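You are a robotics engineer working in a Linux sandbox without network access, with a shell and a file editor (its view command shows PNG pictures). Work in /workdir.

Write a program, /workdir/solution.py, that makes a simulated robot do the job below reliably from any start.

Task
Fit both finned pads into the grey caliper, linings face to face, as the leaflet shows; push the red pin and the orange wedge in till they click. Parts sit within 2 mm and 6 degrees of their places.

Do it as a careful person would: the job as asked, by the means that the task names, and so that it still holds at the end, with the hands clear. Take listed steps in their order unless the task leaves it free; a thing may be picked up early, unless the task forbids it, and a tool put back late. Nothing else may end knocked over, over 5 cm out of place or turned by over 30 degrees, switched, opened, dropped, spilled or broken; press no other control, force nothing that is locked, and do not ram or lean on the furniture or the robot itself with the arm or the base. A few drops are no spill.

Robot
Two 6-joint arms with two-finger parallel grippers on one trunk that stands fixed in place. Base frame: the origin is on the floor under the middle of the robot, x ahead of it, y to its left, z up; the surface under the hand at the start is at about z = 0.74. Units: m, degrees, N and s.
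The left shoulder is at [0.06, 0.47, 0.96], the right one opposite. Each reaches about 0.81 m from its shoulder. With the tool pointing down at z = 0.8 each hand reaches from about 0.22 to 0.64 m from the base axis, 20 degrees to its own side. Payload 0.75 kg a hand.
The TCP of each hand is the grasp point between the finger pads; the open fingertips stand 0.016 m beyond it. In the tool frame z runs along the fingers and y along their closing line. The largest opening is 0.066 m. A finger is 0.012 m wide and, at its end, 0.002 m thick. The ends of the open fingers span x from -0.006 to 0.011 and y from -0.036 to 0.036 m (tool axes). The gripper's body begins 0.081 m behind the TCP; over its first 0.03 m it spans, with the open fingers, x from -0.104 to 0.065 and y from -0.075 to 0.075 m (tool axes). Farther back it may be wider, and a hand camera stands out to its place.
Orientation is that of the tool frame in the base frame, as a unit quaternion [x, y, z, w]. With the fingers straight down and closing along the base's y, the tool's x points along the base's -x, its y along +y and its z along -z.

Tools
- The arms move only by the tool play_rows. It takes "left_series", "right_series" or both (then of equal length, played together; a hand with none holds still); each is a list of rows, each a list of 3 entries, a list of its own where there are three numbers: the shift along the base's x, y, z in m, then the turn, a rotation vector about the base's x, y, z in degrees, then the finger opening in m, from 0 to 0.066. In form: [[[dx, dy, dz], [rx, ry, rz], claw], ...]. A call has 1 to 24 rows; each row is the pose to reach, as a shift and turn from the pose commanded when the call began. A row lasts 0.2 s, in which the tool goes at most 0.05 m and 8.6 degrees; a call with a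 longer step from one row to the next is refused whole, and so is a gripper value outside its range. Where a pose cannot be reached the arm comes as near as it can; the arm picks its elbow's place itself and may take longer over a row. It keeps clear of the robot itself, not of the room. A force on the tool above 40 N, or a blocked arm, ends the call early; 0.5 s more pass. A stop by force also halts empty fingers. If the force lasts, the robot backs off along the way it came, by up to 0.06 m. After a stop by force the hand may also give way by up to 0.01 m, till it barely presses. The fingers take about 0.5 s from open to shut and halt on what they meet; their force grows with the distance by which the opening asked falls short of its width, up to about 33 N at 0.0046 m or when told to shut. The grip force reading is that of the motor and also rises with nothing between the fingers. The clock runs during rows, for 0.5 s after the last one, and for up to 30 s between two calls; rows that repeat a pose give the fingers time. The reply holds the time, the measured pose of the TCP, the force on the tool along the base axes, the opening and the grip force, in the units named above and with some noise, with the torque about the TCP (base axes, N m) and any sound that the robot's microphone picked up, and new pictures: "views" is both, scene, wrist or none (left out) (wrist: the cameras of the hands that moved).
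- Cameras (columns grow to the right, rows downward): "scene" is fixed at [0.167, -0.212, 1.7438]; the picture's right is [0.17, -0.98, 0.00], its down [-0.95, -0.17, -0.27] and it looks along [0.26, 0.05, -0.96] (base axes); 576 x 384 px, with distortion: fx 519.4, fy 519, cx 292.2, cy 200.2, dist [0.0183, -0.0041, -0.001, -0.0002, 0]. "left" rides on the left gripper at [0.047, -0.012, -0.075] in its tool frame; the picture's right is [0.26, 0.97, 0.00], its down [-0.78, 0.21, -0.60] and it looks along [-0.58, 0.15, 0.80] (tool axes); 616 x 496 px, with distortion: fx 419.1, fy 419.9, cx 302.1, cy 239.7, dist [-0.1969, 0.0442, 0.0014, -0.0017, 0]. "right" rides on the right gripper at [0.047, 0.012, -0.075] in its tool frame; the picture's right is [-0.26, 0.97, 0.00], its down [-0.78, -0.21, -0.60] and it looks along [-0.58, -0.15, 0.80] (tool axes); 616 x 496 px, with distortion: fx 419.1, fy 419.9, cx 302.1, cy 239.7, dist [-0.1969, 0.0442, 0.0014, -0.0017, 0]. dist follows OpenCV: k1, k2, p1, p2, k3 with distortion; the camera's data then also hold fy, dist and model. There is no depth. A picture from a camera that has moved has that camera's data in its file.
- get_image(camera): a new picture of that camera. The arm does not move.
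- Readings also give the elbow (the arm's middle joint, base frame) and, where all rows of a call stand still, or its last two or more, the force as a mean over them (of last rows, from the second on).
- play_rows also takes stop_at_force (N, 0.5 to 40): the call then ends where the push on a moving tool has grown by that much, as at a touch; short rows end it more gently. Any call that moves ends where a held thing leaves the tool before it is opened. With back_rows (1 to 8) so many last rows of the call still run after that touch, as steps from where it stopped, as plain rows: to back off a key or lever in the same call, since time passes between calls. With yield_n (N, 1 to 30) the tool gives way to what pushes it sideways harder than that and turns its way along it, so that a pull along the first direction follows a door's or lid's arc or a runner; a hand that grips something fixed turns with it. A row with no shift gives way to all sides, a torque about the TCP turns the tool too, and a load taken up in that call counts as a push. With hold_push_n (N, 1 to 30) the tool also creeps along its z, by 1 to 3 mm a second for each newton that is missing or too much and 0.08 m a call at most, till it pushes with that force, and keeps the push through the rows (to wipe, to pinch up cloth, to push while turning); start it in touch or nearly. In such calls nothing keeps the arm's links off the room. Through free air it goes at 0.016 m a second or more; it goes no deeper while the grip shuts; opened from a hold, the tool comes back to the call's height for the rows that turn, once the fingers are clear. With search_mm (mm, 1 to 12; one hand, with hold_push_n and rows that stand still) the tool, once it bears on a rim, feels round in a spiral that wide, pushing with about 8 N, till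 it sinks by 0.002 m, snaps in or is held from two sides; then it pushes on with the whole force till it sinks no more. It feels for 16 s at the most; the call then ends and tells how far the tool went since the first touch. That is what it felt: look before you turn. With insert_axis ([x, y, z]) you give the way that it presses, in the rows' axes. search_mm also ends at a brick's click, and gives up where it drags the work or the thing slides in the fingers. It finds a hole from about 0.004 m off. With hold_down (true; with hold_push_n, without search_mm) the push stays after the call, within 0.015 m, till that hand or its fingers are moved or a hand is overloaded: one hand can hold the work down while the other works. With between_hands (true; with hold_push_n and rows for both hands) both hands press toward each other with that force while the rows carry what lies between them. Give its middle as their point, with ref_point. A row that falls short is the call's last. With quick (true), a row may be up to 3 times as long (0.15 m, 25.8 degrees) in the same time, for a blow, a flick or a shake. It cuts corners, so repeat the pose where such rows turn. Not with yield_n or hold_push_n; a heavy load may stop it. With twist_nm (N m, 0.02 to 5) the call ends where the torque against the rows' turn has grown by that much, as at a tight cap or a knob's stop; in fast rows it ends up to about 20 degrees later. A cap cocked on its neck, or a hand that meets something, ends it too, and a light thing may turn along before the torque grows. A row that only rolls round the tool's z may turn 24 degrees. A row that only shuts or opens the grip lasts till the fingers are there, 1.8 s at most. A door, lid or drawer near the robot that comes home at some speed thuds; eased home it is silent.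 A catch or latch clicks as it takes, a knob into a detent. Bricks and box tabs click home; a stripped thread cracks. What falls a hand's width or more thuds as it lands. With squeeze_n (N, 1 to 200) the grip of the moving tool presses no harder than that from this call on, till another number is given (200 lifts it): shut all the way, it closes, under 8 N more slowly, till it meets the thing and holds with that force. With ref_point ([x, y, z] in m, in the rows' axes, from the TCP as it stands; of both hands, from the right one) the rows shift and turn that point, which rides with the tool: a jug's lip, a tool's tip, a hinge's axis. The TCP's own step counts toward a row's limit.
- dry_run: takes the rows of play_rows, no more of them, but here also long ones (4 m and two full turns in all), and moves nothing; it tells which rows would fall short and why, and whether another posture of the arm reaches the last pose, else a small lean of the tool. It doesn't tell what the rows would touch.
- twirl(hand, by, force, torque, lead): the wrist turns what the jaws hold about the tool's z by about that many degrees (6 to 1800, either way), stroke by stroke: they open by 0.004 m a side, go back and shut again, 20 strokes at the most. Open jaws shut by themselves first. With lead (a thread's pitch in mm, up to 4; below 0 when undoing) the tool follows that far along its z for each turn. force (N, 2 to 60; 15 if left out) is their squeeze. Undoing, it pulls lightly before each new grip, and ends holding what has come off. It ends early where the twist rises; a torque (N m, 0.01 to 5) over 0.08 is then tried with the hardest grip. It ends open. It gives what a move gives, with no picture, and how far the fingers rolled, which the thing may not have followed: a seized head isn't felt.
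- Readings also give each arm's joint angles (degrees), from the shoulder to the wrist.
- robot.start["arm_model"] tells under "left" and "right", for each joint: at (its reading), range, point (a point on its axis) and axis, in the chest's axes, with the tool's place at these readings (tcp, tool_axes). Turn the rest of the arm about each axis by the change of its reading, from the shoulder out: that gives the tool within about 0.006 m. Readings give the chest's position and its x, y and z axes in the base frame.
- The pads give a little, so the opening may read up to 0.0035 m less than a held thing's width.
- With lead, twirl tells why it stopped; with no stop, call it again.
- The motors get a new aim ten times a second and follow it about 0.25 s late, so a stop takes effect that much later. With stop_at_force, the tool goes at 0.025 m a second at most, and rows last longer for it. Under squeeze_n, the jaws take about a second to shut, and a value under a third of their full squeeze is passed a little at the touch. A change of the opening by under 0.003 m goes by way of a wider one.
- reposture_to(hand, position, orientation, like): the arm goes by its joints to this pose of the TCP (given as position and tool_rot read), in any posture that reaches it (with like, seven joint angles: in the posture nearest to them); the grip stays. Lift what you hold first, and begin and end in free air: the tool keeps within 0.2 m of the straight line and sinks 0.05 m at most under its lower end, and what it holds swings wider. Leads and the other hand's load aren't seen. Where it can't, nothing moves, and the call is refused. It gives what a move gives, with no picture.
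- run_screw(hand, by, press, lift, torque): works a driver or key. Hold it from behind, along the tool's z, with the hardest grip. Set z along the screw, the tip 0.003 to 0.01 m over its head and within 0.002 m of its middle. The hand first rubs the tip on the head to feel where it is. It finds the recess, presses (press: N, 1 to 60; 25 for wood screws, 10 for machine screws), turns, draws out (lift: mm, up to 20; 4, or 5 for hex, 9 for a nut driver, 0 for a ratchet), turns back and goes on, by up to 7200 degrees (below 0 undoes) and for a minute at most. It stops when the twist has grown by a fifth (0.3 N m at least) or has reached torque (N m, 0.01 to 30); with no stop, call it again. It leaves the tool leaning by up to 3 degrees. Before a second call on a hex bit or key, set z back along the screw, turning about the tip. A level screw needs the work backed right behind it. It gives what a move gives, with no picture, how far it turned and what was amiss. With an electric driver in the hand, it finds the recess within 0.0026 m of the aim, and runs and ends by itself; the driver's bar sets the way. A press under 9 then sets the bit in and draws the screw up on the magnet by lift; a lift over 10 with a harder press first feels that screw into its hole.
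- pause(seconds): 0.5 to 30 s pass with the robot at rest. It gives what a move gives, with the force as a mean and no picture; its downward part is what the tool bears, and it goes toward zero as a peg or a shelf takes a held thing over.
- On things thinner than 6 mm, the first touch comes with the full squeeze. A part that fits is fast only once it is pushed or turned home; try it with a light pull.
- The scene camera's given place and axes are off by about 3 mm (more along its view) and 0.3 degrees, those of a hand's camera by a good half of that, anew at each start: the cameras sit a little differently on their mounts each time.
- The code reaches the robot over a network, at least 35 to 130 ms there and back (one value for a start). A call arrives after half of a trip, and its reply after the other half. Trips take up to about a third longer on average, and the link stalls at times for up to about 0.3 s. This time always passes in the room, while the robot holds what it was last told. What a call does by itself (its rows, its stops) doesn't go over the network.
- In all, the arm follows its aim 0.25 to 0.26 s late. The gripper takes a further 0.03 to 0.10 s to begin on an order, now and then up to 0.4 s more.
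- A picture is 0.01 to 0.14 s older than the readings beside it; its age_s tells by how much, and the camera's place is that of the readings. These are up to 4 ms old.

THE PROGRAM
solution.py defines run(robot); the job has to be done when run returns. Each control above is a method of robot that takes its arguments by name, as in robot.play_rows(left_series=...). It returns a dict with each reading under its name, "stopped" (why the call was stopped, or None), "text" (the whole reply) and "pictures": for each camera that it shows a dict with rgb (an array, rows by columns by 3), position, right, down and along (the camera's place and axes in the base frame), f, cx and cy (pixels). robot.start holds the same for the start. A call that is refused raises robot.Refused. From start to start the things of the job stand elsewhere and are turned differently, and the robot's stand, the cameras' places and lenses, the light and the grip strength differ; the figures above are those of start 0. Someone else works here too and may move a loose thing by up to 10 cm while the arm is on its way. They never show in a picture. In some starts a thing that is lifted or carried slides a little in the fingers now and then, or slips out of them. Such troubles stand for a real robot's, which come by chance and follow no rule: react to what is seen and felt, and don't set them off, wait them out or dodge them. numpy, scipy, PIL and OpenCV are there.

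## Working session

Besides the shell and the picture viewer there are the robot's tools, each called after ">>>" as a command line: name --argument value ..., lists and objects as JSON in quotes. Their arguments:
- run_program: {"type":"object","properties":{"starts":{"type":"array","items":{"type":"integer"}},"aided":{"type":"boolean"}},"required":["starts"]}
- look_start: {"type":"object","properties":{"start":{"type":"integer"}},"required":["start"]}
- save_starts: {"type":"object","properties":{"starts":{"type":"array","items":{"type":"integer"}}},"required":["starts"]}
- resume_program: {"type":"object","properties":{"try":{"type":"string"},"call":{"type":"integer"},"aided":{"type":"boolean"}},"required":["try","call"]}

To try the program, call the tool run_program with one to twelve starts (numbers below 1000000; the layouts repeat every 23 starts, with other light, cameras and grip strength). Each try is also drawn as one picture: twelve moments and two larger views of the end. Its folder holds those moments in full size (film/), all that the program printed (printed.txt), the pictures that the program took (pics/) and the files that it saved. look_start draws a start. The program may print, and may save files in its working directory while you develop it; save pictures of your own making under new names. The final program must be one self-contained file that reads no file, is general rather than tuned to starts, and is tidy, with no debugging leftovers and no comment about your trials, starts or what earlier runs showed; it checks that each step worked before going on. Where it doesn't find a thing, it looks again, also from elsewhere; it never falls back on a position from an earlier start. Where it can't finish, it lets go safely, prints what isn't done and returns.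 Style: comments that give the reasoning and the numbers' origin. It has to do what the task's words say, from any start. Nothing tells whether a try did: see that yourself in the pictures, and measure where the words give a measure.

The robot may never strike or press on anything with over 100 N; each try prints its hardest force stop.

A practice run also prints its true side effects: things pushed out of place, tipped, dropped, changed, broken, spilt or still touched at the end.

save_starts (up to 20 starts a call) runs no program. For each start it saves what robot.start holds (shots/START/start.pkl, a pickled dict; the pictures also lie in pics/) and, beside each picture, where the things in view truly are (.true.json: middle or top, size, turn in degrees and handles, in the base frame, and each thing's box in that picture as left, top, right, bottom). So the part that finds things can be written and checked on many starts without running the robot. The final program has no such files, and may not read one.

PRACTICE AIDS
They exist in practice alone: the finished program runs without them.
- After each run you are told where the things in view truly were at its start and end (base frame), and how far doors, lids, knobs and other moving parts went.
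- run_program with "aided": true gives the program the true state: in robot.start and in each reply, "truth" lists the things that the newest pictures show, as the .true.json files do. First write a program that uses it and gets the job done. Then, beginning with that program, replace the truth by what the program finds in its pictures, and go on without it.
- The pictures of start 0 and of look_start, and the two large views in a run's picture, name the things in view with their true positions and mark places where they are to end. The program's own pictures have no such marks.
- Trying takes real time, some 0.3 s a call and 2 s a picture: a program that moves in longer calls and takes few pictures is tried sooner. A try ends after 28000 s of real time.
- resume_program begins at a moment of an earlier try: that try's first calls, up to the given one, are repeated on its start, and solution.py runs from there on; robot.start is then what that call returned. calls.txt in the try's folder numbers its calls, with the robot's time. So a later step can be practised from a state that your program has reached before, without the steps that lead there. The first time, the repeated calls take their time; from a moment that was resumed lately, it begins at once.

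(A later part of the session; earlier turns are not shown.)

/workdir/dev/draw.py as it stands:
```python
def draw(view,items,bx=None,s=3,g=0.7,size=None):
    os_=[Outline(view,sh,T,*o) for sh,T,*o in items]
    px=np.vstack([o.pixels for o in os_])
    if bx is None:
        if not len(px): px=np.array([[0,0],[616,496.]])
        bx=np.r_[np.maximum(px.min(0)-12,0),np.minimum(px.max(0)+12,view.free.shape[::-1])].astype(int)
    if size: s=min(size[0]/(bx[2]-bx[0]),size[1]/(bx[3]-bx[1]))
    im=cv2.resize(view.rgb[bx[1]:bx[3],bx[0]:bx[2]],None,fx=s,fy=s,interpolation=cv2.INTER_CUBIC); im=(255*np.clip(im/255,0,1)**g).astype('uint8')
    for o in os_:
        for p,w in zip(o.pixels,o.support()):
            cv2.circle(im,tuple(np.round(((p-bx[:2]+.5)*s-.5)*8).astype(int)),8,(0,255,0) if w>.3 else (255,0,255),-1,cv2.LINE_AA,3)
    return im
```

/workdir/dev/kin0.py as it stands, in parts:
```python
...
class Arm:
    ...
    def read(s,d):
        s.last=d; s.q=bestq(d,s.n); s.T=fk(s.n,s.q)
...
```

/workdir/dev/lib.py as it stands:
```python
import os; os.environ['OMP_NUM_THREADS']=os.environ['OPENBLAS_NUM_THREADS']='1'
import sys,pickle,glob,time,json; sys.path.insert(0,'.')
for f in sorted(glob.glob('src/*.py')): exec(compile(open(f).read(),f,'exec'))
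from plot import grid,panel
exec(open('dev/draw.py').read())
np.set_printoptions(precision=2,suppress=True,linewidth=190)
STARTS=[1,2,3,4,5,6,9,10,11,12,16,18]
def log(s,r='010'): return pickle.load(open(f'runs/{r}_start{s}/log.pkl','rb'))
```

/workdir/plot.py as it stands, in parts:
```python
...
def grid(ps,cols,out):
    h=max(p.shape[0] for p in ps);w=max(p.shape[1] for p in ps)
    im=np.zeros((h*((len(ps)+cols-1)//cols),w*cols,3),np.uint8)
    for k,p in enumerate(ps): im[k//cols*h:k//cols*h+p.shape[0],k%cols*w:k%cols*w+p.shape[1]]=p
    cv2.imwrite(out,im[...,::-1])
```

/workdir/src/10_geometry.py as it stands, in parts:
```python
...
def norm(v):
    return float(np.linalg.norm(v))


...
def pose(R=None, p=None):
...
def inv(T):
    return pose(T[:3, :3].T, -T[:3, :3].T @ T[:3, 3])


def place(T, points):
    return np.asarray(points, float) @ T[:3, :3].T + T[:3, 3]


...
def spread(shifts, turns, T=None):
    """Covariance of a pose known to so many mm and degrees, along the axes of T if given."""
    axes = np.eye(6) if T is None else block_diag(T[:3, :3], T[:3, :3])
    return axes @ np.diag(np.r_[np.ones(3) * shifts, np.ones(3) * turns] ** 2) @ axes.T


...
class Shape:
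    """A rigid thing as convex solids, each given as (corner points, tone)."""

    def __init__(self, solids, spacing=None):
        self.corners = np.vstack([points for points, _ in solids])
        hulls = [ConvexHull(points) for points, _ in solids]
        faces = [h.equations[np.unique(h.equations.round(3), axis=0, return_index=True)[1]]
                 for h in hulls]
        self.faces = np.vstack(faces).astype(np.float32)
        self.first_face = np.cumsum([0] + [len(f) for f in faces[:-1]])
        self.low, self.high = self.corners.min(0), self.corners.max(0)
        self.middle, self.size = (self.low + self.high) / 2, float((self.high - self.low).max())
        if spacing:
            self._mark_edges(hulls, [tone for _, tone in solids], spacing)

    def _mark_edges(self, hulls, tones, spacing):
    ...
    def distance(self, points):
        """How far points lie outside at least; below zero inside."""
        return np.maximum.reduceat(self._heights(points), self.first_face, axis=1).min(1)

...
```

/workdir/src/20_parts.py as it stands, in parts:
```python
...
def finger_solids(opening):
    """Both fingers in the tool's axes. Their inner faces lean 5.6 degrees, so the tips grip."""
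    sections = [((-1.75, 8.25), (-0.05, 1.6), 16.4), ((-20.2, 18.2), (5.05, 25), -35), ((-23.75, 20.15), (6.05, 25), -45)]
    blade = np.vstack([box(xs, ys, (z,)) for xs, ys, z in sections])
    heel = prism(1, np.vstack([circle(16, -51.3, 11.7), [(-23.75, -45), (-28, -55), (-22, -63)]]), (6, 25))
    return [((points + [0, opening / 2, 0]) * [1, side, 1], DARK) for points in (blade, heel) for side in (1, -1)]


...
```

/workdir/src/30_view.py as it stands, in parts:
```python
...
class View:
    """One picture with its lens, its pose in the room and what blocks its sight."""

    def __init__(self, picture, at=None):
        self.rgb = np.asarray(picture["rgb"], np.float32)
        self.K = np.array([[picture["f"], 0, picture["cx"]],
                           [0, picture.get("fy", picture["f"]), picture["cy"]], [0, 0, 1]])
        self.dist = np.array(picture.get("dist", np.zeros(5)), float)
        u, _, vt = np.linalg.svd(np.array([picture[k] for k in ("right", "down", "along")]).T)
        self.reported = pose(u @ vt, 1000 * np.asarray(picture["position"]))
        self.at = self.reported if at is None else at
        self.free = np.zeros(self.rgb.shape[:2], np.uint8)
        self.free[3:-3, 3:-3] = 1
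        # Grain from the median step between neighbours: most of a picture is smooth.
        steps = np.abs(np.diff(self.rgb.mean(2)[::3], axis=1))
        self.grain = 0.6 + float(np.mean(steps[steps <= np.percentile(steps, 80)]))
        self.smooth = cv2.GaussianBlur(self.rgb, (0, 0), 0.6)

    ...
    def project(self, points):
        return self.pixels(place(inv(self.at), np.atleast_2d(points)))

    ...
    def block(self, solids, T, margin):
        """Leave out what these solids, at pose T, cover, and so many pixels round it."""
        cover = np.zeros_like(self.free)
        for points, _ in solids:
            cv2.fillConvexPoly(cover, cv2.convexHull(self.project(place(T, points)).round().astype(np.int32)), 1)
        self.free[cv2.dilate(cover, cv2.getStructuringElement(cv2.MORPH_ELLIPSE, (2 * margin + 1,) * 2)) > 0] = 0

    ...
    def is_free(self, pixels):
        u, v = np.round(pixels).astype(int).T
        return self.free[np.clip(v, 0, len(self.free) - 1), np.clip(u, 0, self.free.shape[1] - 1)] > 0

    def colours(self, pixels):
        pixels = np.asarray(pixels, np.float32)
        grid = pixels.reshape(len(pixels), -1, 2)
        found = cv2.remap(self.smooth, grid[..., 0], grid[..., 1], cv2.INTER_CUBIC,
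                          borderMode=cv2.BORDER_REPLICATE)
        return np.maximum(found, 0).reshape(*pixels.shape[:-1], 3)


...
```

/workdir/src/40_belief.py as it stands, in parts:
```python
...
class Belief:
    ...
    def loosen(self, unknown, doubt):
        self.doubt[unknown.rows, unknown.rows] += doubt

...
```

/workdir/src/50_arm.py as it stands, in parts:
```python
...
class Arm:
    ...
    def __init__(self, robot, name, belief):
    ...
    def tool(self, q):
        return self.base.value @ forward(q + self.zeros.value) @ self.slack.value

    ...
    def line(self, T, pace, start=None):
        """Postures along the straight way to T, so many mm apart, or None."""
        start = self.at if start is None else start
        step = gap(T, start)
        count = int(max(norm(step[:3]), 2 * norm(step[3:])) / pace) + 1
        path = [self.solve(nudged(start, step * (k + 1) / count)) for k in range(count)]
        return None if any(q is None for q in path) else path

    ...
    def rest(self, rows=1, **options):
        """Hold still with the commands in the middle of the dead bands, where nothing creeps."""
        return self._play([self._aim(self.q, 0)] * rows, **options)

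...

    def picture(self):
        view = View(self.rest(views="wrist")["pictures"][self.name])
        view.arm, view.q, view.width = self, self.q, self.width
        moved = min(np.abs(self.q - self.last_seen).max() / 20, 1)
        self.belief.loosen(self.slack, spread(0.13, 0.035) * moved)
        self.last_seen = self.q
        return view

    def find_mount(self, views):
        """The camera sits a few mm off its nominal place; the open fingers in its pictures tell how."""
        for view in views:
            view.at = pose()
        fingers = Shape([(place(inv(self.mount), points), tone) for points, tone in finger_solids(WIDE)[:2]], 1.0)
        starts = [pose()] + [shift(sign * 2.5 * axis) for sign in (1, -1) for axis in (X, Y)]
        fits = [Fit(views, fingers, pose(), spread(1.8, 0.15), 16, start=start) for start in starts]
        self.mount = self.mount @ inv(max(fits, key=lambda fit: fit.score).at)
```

View /workdir/start0/pics/000_scene.png

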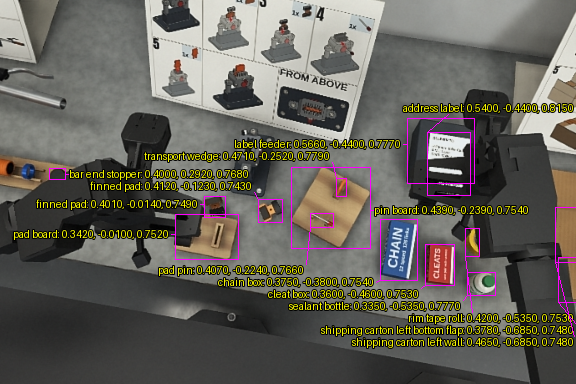

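```bash
cd /workdir && ls runs runs/010_start1 shots/0 shots/0/pics v | head -120; cat shots/0/pics/000_scene.true.json 2>/dev/null | head -80
```

```text
runs:
003_start15
004_start0
005_start0
005_start1
005_start2
006_start0
006_start1
007_start0
008_start0
009_start0
010_start1
010_start10
010_start11
010_start12
010_start16
010_start18
010_start2
010_start3
010_start4
010_start5
010_start6
010_start9

runs/010_start1:
calls.txt
film
film.png
log.pkl
pics
printed.txt
solution.py

shots/0:
pics
start.pkl

shots/0/pics:
000_left.json
000_left.png
000_left.true.json
000_right.json
000_right.png
000_right.true.json
000_scene.json
000_scene.png
000_scene.true.json

v:
{"time_s": 0.0, "things": [{"name": "finned pad", "centre": [0.412, -0.123, 0.743], "size": [0.011, 0.036, 0.039], "yaw": -56.0, "tilt": 76, "foot_top_z": [0.733, 0.753], "box": [258, 199, 282, 222]}, {"name": "finned pad", "centre": [0.401, -0.014, 0.749], "size": [0.011, 0.036, 0.039], "yaw": 179.0, "tilt": 69, "foot_top_z": [0.733, 0.765], "box": [204, 196, 225, 217]}, {"name": "pad pin", "centre": [0.407, -0.224, 0.766], "size": [0.008, 0.008, 0.05], "yaw": -5.0, "tilt": 90, "foot_top_z": [0.762, 0.77], "box": [310, 213, 333, 227]}, {"name": "transport wedge", "centre": [0.471, -0.252, 0.779], "size": [0.005, 0.036, 0.055], "yaw": -109.0, "tilt": 2, "foot_top_z": [0.752, 0.807], "box": [336, 178, 346, 196]}, {"name": "address label", "centre": [0.54, -0.44, 0.815], "size": [0.076, 0.114, 0.0], "yaw": -90.0, "tilt": 0, "foot_top_z": [0.814, 0.816], "box": [427, 132, 470, 195]}, {"name": "chain box", "centre": [0.375, -0.38, 0.754], "size": [0.105, 0.05, 0.028], "yaw": -2.0, "tilt": 0, "foot_top_z": [0.74, 0.768], "box": [380, 219, 417, 280]}, {"name": "pad board", "centre": [0.342, -0.01, 0.752], "size":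 [0.11, 0.08, 0.024], "yaw": -91.0, "tilt": 0, "foot_top_z": [0.74, 0.764], "box": [175, 214, 238, 259]}, {"name": "cleat box", "centre": [0.36, -0.46, 0.753], "size": [0.07, 0.045, 0.026], "yaw": 3.0, "tilt": 0, "foot_top_z": [0.74, 0.766], "box": [425, 244, 454, 285]}, {"name": "sealant bottle", "centre": [0.335, -0.535, 0.777], "size": [0.036, 0.036, 0.074], "yaw": -90.0, "tilt": 0, "foot_top_z": [0.74, 0.814], "box": [467, 272, 495, 295]}, {"name": "rim tape roll", "centre": [0.42, -0.535, 0.753], "size": [0.056, 0.056, 0.027], "yaw": -90.0, "tilt": 0, "foot_top_z": [0.74, 0.767], "box": [465, 228, 479, 256]}, {"name": "label feeder", "centre": [0.566, -0.44, 0.777], "size": [0.12, 0.118, 0.075], "yaw": -90.0, "tilt": 0, "foot_top_z": [0.74, 0.815], "box": [407, 118, 474, 183]}, {"name": "pin board", "centre": [0.439, -0.239, 0.754], "size": [0.11, 0.13, 0.028], "yaw": -109.0, "tilt": 0, "foot_top_z": [0.74, 0.768], "box": [291, 167, 370, 248]}, {"name": "bar end stopper", "centre": [0.4, 0.292, 0.768], "size": [0.03, 0.03, 0.027], "yaw": -90.0, "tilt": 0, "foot_top_z": [0.755, 0.782], "box": [49, 168, 65, 179]}, {"name": "shipping carton left bottom flap", "centre": [0.378, -0.685, 0.748], "handles": [[0.348, -0.709, 0.749]], "moves": "turns", "axis": [0.0, -1.0, 0.03], "pivot": [0.416, -0.685, 0.748], "now": 0.0, "shut_open": [90.0, 0.0], "box": [558, 257, 594, 302]}, {"name": "shipping carton left wall", "centre": [0.465, -0.685, 0.748], "moves": "turns", "axis": [-1.0, 0.0, 0.0], "pivot": [0.465, -0.76, 0.749], "now": 2.0, "shut_open": [90.0, 0.0], "box": [555, 207, 594, 262]}]}
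```

```bash
cd /workdir && cat > dev/t2.py <<'E'
from lib import *
ims=[]
for r in ('007','009'):
    L=log(0,r)
    print([(i,e['tag']) for i,e in enumerate(L) if e['d'].get('pictures')])
E
python3 dev/t2.py; cat runs/010_start1/calls.txt | head -20; ls runs/004_start0/pics runs/005_start0/pics runs/008_start0/pics | head -80
```

```text
[(0, 'start'), (120, 'cal'), (123, 'cal'), (128, 'cal'), (133, 'cal'), (138, 'cal'), (143, 'cal'), (146, 'cal'), (151, 'cal'), (156, 'cal'), (163, 'cal'), (170, 'cal'), (175, 'cal'), (182, 'cal'), (187, 'wedge'), (193, 'wedge'), (199, 'wedge'), (204, 'wedge'), (211, 'board'), (217, 'padB'), (220, 'cal'), (223, 'cal'), (229, 'cal'), (234, 'cal')]
[(0, 'start'), (3, 'survey'), (5, 'survey'), (7, 'survey'), (9, 'survey'), (15, 'padA'), (20, 'padA'), (25, 'padA'), (30, 'padA'), (35, 'padA'), (40, 'pin'), (46, 'pin'), (51, 'pin'), (56, 'pin'), (61, 'pinboard'), (66, 'pinboard'), (71, 'pinboard'), (76, 'pinboard'), (80, 'fingers'), (82, 'fingers'), (84, 'fingers'), (86, 'fingers'), (88, 'fingers'), (91, 'fingers'), (93, 'fingers'), (95, 'fingers'), (97, 'fingers'), (99, 'fingers'), (101, 'fingers'), (105, 'other'), (107, 'other'), (109, 'other'), (111, 'other'), (113, 'other')]
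1 1.7 s play_rows
2 3.5 s play_rows
3 4.3 s play_rows
4 6.4 s play_rows
5 7.2 s play_rows
6 12.2 s play_rows
7 13.0 s play_rows
8 17.6 s play_rows
9 22.1 s play_rows
10 22.9 s play_rows
11 27.5 s play_rows
12 30.5 s play_rows
13 31.3 s play_rows
14 32.7 s play_rows
15 33.5 s play_rows
16 35.6 s play_rows
17 36.4 s play_rows
18 40.2 s play_rows
19 41.0 s play_rows
20 43.4 s play_rows
runs/004_start0/pics:
000_left.json
000_left.png
000_right.json
000_right.png
000_scene.json
000_scene.png
002_scene.json
002_scene.png
004_right.json
004_right.png
006_right.json
006_right.png
009_right.json
009_right.png
011_right.json
011_right.png
013_right.json
013_right.png
016_right.json
016_right.png
018_right.json
018_right.png

runs/005_start0/pics:
000_left.json
000_left.png
000_right.json
000_right.png
000_scene.json
000_scene.png

runs/008_start0/pics:
000_left.json
000_left.png
000_right.json
000_right.png
000_scene.json
000_scene.png
```

```bash
cd /workdir && python3 - <<'E'
import json,glob
for s in range(23):
    th={}
    for f in glob.glob(f'shots/{s}/pics/*.true.json'):
        for t in json.load(open(f))['things']:
            if t['name'] in('finned pad','pad pin','transport wedge','pad board','pin board','brake leaflet'):
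                th[(t['name'],tuple(t['centre']))]=t
    o=[]
    for (n,c),t in sorted(th.items()):
        o.append('%s(%d,%d,%d y%d t%d)'%({'finned pad':'P','pad pin':'pin','transport wedge':'W','pad board':'PB','pin board':'NB','brake leaflet':'L'}[n],c[0]*1000,c[1]*1000,c[2]*1000-740,t['yaw'],t['tilt']))
    print(s,' '.join(o))
E
```

```text
0 P(401,-14,9 y179 t69) P(412,-123,3 y-56 t76) PB(342,-10,12 y-91 t0) pin(407,-224,26 y-5 t90) NB(439,-239,14 y-109 t0) W(471,-252,39 y-109 t2)
1 L(662,183,133 y-91 t0) P(359,49,3 y180 t76) P(497,204,3 y157 t76) PB(313,120,12 y-120 t0) pin(293,-63,26 y22 t90) NB(328,-62,14 y-82 t0) W(363,-58,39 y-82 t2)
2 L(660,51,133 y-83 t0) P(312,78,3 y-24 t76) P(401,208,11 y-118 t53) PB(390,140,12 y-81 t0) pin(389,-174,26 y-22 t90) NB(415,-198,14 y-126 t0) W(443,-219,39 y-126 t2)
3 L(645,13,133 y-98 t0) P(382,2,3 y-125 t76) P(423,94,3 y121 t76) PB(361,80,12 y-70 t0) pin(332,-153,26 y-2 t90) NB(364,-166,14 y-106 t0) W(398,-177,39 y-106 t2)
4 L(665,-11,133 y-89 t0) P(321,258,3 y164 t76) P(420,-5,9 y92 t59) PB(400,165,12 y-90 t0) pin(388,-111,26 y24 t90) NB(424,-109,14 y-80 t0) W(458,-103,39 y-80 t2)
5 L(651,-76,133 y-96 t0) P(328,58,3 y118 t76) P(509,50,3 y-51 t76) PB(400,65,12 y-90 t0) pin(367,-245,26 y4 t90) NB(401,-255,14 y-100 t0) W(435,-262,39 y-100 t2)
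6 L(661,120,133 y-96 t0) P(293,-39,3 y-173 t76) P(456,273,3 y124 t76) PB(400,215,12 y-90 t0) pin(393,-69,26 y10 t90) NB(428,-75,14 y-93 t0) W(463,-77,39 y-93 t2)
7 L(639,-14,133 y-87 t0) P(298,-14,3 y175 t76) P(398,163,3 y69 t76) PB(400,65,12 y-90 t0) pin(268,-139,26 y32 t90) NB(302,-131,14 y-71 t0) W(335,-121,39 y-71 t2)
8 L(672,23,133 y-93 t0) P(459,-57,3 y-39 t76) P(489,159,3 y89 t76) PB(400,165,12 y-90 t0) pin(307,-100,26 y3 t90) NB(340,-110,14 y-101 t0) W(374,-118,39 y-101 t2)
9 L(675,24,133 y-91 t0) P(304,250,10 y-53 t80) P(433,15,3 y-64 t76) PB(335,206,12 y-125 t0) pin(339,-63,26 y-10 t90) NB(369,-80,14 y-114 t0) W(401,-95,39 y-114 t2)
10 L(705,-122,133 y-96 t0) P(401,-57,3 y150 t76) P(481,-62,3 y-94 t76) PB(450,15,12 y-90 t0) pin(315,-189,26 y20 t90) NB(351,-189,14 y-84 t0) W(385,-187,39 y-84 t2)
11 P(315,-7,3 y-90 t76) P(476,310,3 y-99 t76) PB(450,215,12 y-90 t0) pin(389,-32,26 y15 t90) NB(424,-35,14 y-89 t0) W(459,-35,39 y-89 t2)
12 L(649,85,133 y-84 t0) P(336,207,9 y-22 t90) P(466,155,3 y-96 t76) PB(380,155,12 y-88 t0) pin(310,-186,26 y38 t90) NB(343,-175,14 y-66 t0) W(376,-161,39 y-66 t2)
13 L(712,51,133 y-89 t0) P(341,127,3 y-61 t76) P(432,297,3 y-6 t76) PB(450,215,12 y-90 t0) pin(366,-53,26 y-20 t90) NB(393,-75,14 y-124 t0) W(422,-95,39 y-124 t2)
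14 L(628,31,133 y-83 t0) P(319,-14,3 y46 t76) P(342,209,3 y81 t76) PB(400,115,12 y-90 t0) pin(338,-168,26 y17 t90) NB(373,-170,14 y-87 t0) W(408,-169,39 y-87 t2)
15 L(627,36,133 y-87 t0) P(289,-149,3 y-174 t76) P(351,14,3 y43 t76) PB(400,115,12 y-90 t0) pin(371,-125,26 y12 t90) NB(406,-130,14 y-92 t0) W(441,-132,39 y-92 t2)
16 P(386,-58,3 y130 t76) P(565,-248,3 y-143 t76) PB(450,15,12 y-90 t0) pin(430,-228,26 y-14 t90) NB(459,-247,14 y-118 t0) W(490,-264,39 y-118 t2)
17 L(641,212,133 y-78 t0) P(456,-157,3 y-68 t76) P(469,155,3 y149 t76) PB(399,215,12 y-90 t0) pin(329,-28,26 y12 t90) NB(364,-33,14 y-92 t0) W(399,-35,39 y-92 t2)
18 L(631,-182,133 y-101 t0) P(332,-140,3 y-167 t76) P(388,-24,10 y137 t80) PB(354,34,12 y-82 t0) pin(335,-299,26 y27 t90) NB(370,-294,14 y-77 t0) W(404,-287,39 y-77 t2)
19 L(624,183,133 y-88 t0) P(300,168,3 y112 t76) P(495,204,3 y104 t76) PB(423,242,12 y-73 t0) pin(341,-12,26 y-6 t90) NB(373,-27,14 y-110 t0) W(406,-39,39 y-110 t2)
20 L(655,-72,133 y-85 t0) P(314,-85,3 y148 t76) P(322,-10,3 y125 t76) PB(400,15,12 y-90 t0) pin(420,-275,26 y15 t90) NB(455,-278,14 y-89 t0) W(490,-278,39 y-89 t2)
21 L(668,95,133 y-91 t0) P(360,46,3 y156 t76) P(528,-78,3 y-85 t76) PB(400,215,12 y-90 t0) pin(312,-56,26 y-15 t90) NB(341,-76,14 y-119 t0) W(371,-93,39 y-119 t2)
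22 L(723,108,133 y-89 t0) P(364,289,3 y-8 t76) P(521,193,3 y-46 t76) PB(450,265,12 y-90 t0) pin(362,-26,26 y12 t90) NB(397,-31,14 y-92 t0) W(432,-33,39 y-92 t2)
```

```bash
cd /workdir && cat > dev/t2.py <<'E'
from lib import *
A=log(0,'007');B=log(0,'009')
def im(e): 
    p=e['d']['pictures'][e['n']]; return (255*(np.asarray(p['rgb'])/255.)**.75).astype('uint8')
grid([im(B[3]),im(B[5]),im(A[128]),im(A[193]),im(B[25]),im(B[46])],3,'v/a.png')
E
python3 dev/t2.py
```

```text
(no output)
```

View /workdir/v/a.png

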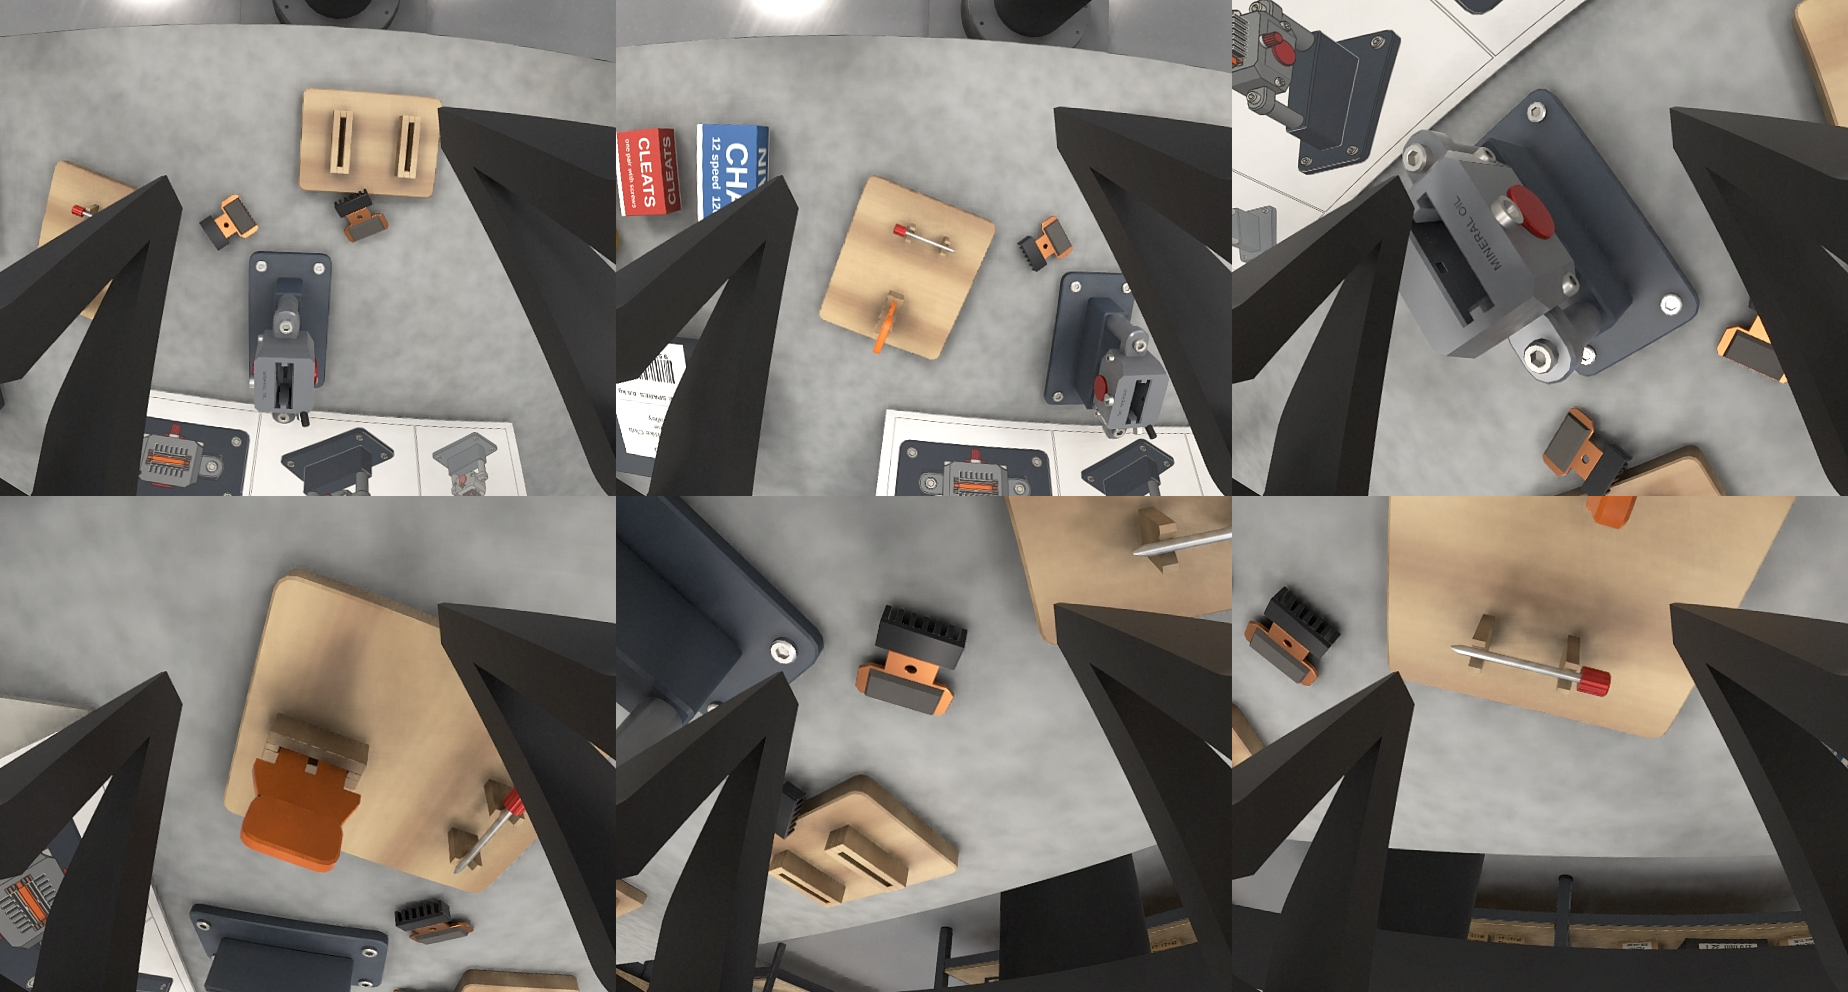

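```bash
cd /workdir && python3 - <<'E'
import re
p='src/10_geometry.py'; s=open(p).read()
s=s.replace('''        if spacing:
            self._mark_edges(hulls, [tone for _, tone in solids], spacing)
''','''        self.radius = float(np.linalg.norm(self.corners - self.middle, axis=1).max())
        self._mark_edges(hulls, [tone for _, tone in solids], spacing)
        self.probes = np.vstack([self.corners, self.points])
''').replace('def __init__(self, solids, spacing=None):','def __init__(self, solids, spacing):')
s=s.replace('"""A rigid thing as convex solids, each given as (corner points, tone)."""','"""A rigid thing as convex solids, each (corner points, tone), with marks along their edges."""')
s=s.rstrip('\n')+'''


def apart(a, A, b, B, enough):
    """How far the shapes a and b lie apart at the poses A and B, counted up to enough."""
    to_b = inv(B) @ A
    middle = place(to_b, a.middle)
    if norm(middle - np.clip(middle, b.low, b.high)) > a.radius + enough:
        return enough
    for one, other, T in ((a, b, to_b), (b, a, inv(to_b))):
        points = place(T, one.probes)
        points = points[np.all((points > other.low - enough) & (points < other.high + enough), 1)]
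        if len(points):
            enough = min(enough, float(other.distance(points).min()))
    return enough


'''
open(p,'w').write(s)
p='src/50_arm.py'; s=open(p).read()
a=s.index('    def picture(self):'); b=s.index('    def find_mount')
s=s[:a]+'''    def camera(self, q):
        return self.tool(q) @ self.mount

    def picture(self):
        view = View(self.rest(views="wrist")["pictures"][self.name], self.camera(self.q))
        view.arm, view.q, view.width = self, self.q, self.width
        return view

    def take_up(self, view):
        """Make a view ready for the filter; the farther the arm has gone, the newer its slack."""
        view.at = self.camera(view.q)
        view.block(finger_solids(view.width), self.tool(view.q), 4)
        moved = min(np.abs(view.q - self.last_seen).max() / 20, 1)
        self.belief.loosen(self.slack, spread(0.13, 0.035) * moved)
        self.last_seen = view.q
        return view

'''+s[b:]
s=s.replace('''        view = View(self.rest(views="wrist")["pictures"][self.name], self.camera(self.q))
''','''        view = View(self.rest(views="wrist")["pictures"][self.name])
''')
open(p,'w').write(s)
p='src/30_view.py'; s=open(p).read()
s=s.replace('def __init__(self, picture, at=None):','def __init__(self, picture):').replace('''        self.reported = pose(u @ vt, 1000 * np.asarray(picture["position"]))
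        self.at = self.reported if at is None else at
''','''        self.at = pose(u @ vt, 1000 * np.asarray(picture["position"]))
''')
open(p,'w').write(s)
E
cat > dev/t3.py <<'E'
from lib import *
# bench front edge, neighbours
ims=[]
for s in (1,6,11,16):
    L=log(s)
    for e in L:
        if e['tag']=='survey':
            v=View(e['d']['pictures'][e['n']])
            xs=np.arange(760,150,-2.5); ys=np.arange(560,-560,-2.5)
            P=np.array([(x,y,740) for x in xs for y in ys]); px=v.project(P)
            c=v.colours(px)*(v.is_free(px))[:,None]
            c=c.reshape(len(xs),len(ys),3)
            ims.append(c)
    m=np.max(ims[-4:],0); del ims[-4:]
    m=np.clip(m,0,255).astype('uint8'); m=cv2.resize(m,None,fx=2,fy=2)
    for x in range(200,800,100): cv2.line(m,(0,int((760-x)*.8)),(20,int((760-x)*.8)),(255,255,0)); cv2.putText(m,str(x),(22,int((760-x)*.8)+4),0,.4,(255,255,0))
    for y in range(-500,600,100): cv2.line(m,(int((560-y)*.8),0),(int((560-y)*.8),12),(255,255,0)); cv2.putText(m,str(y),(int((560-y)*.8)-10,24),0,.4,(255,255,0))
    ims.append(m)
grid(ims,2,'v/a.png')
E
python3 dev/t3.py
```

```text
Traceback (most recent call last):
  File "/workdir/dev/t3.py", line 11, in <module>
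    c=v.colours(px)*(v.is_free(px))[:,None]
      ~~~~~~~~~^^^^
  File "src/30_view.py", line 79, in colours
    found = cv2.remap(self.smooth, grid[..., 0], grid[..., 1], cv2.INTER_CUBIC,
cv2.error: OpenCV(4.12.0) /io/opencv/modules/imgproc/src/imgwarp.cpp:1713: error: (-215:Assertion failed) dst.cols < SHRT_MAX && dst.rows < SHRT_MAX && src.cols < SHRT_MAX && src.rows < SHRT_MAX in function 'remap'
```

View /workdir/v/a.png

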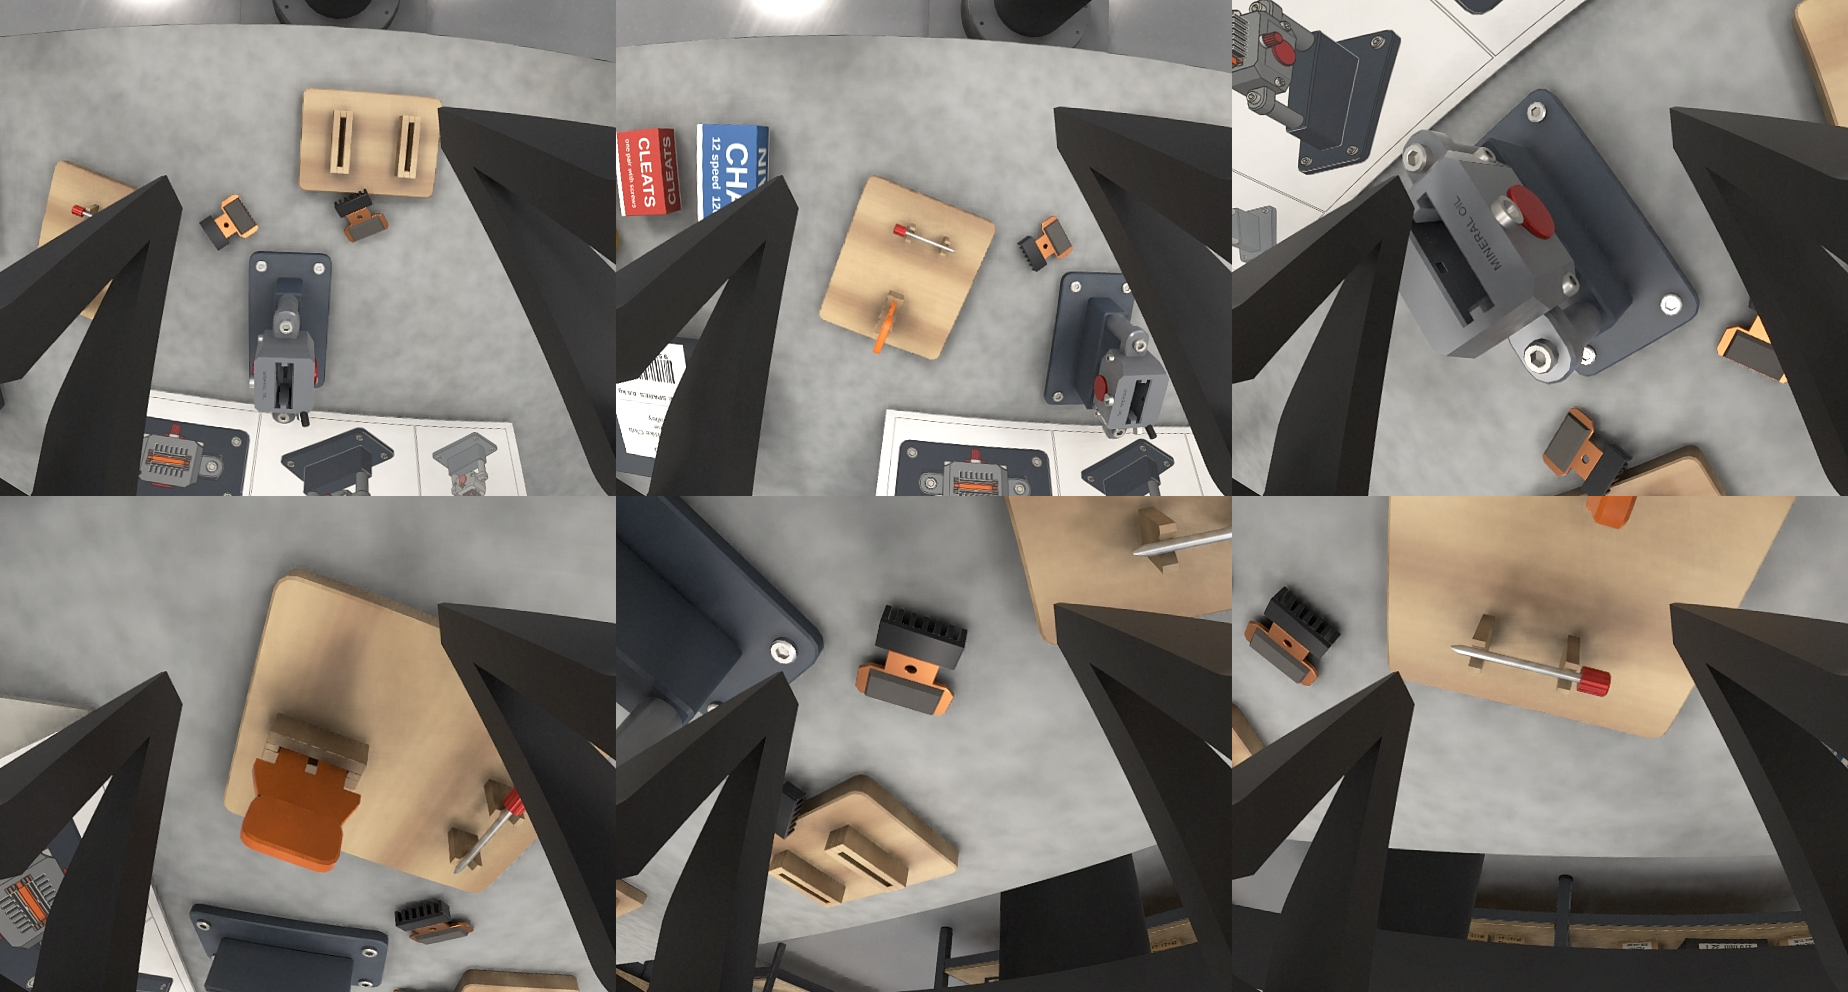

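```bash
cd /workdir && rm -f v/*.png && sed -i 's/c=v.colours(px)\*/c=v.colours(px.reshape(len(xs),-1,2)).reshape(-1,3)*/' dev/t3.py && python3 dev/t3.py && ls v
```

```text
a.png
```

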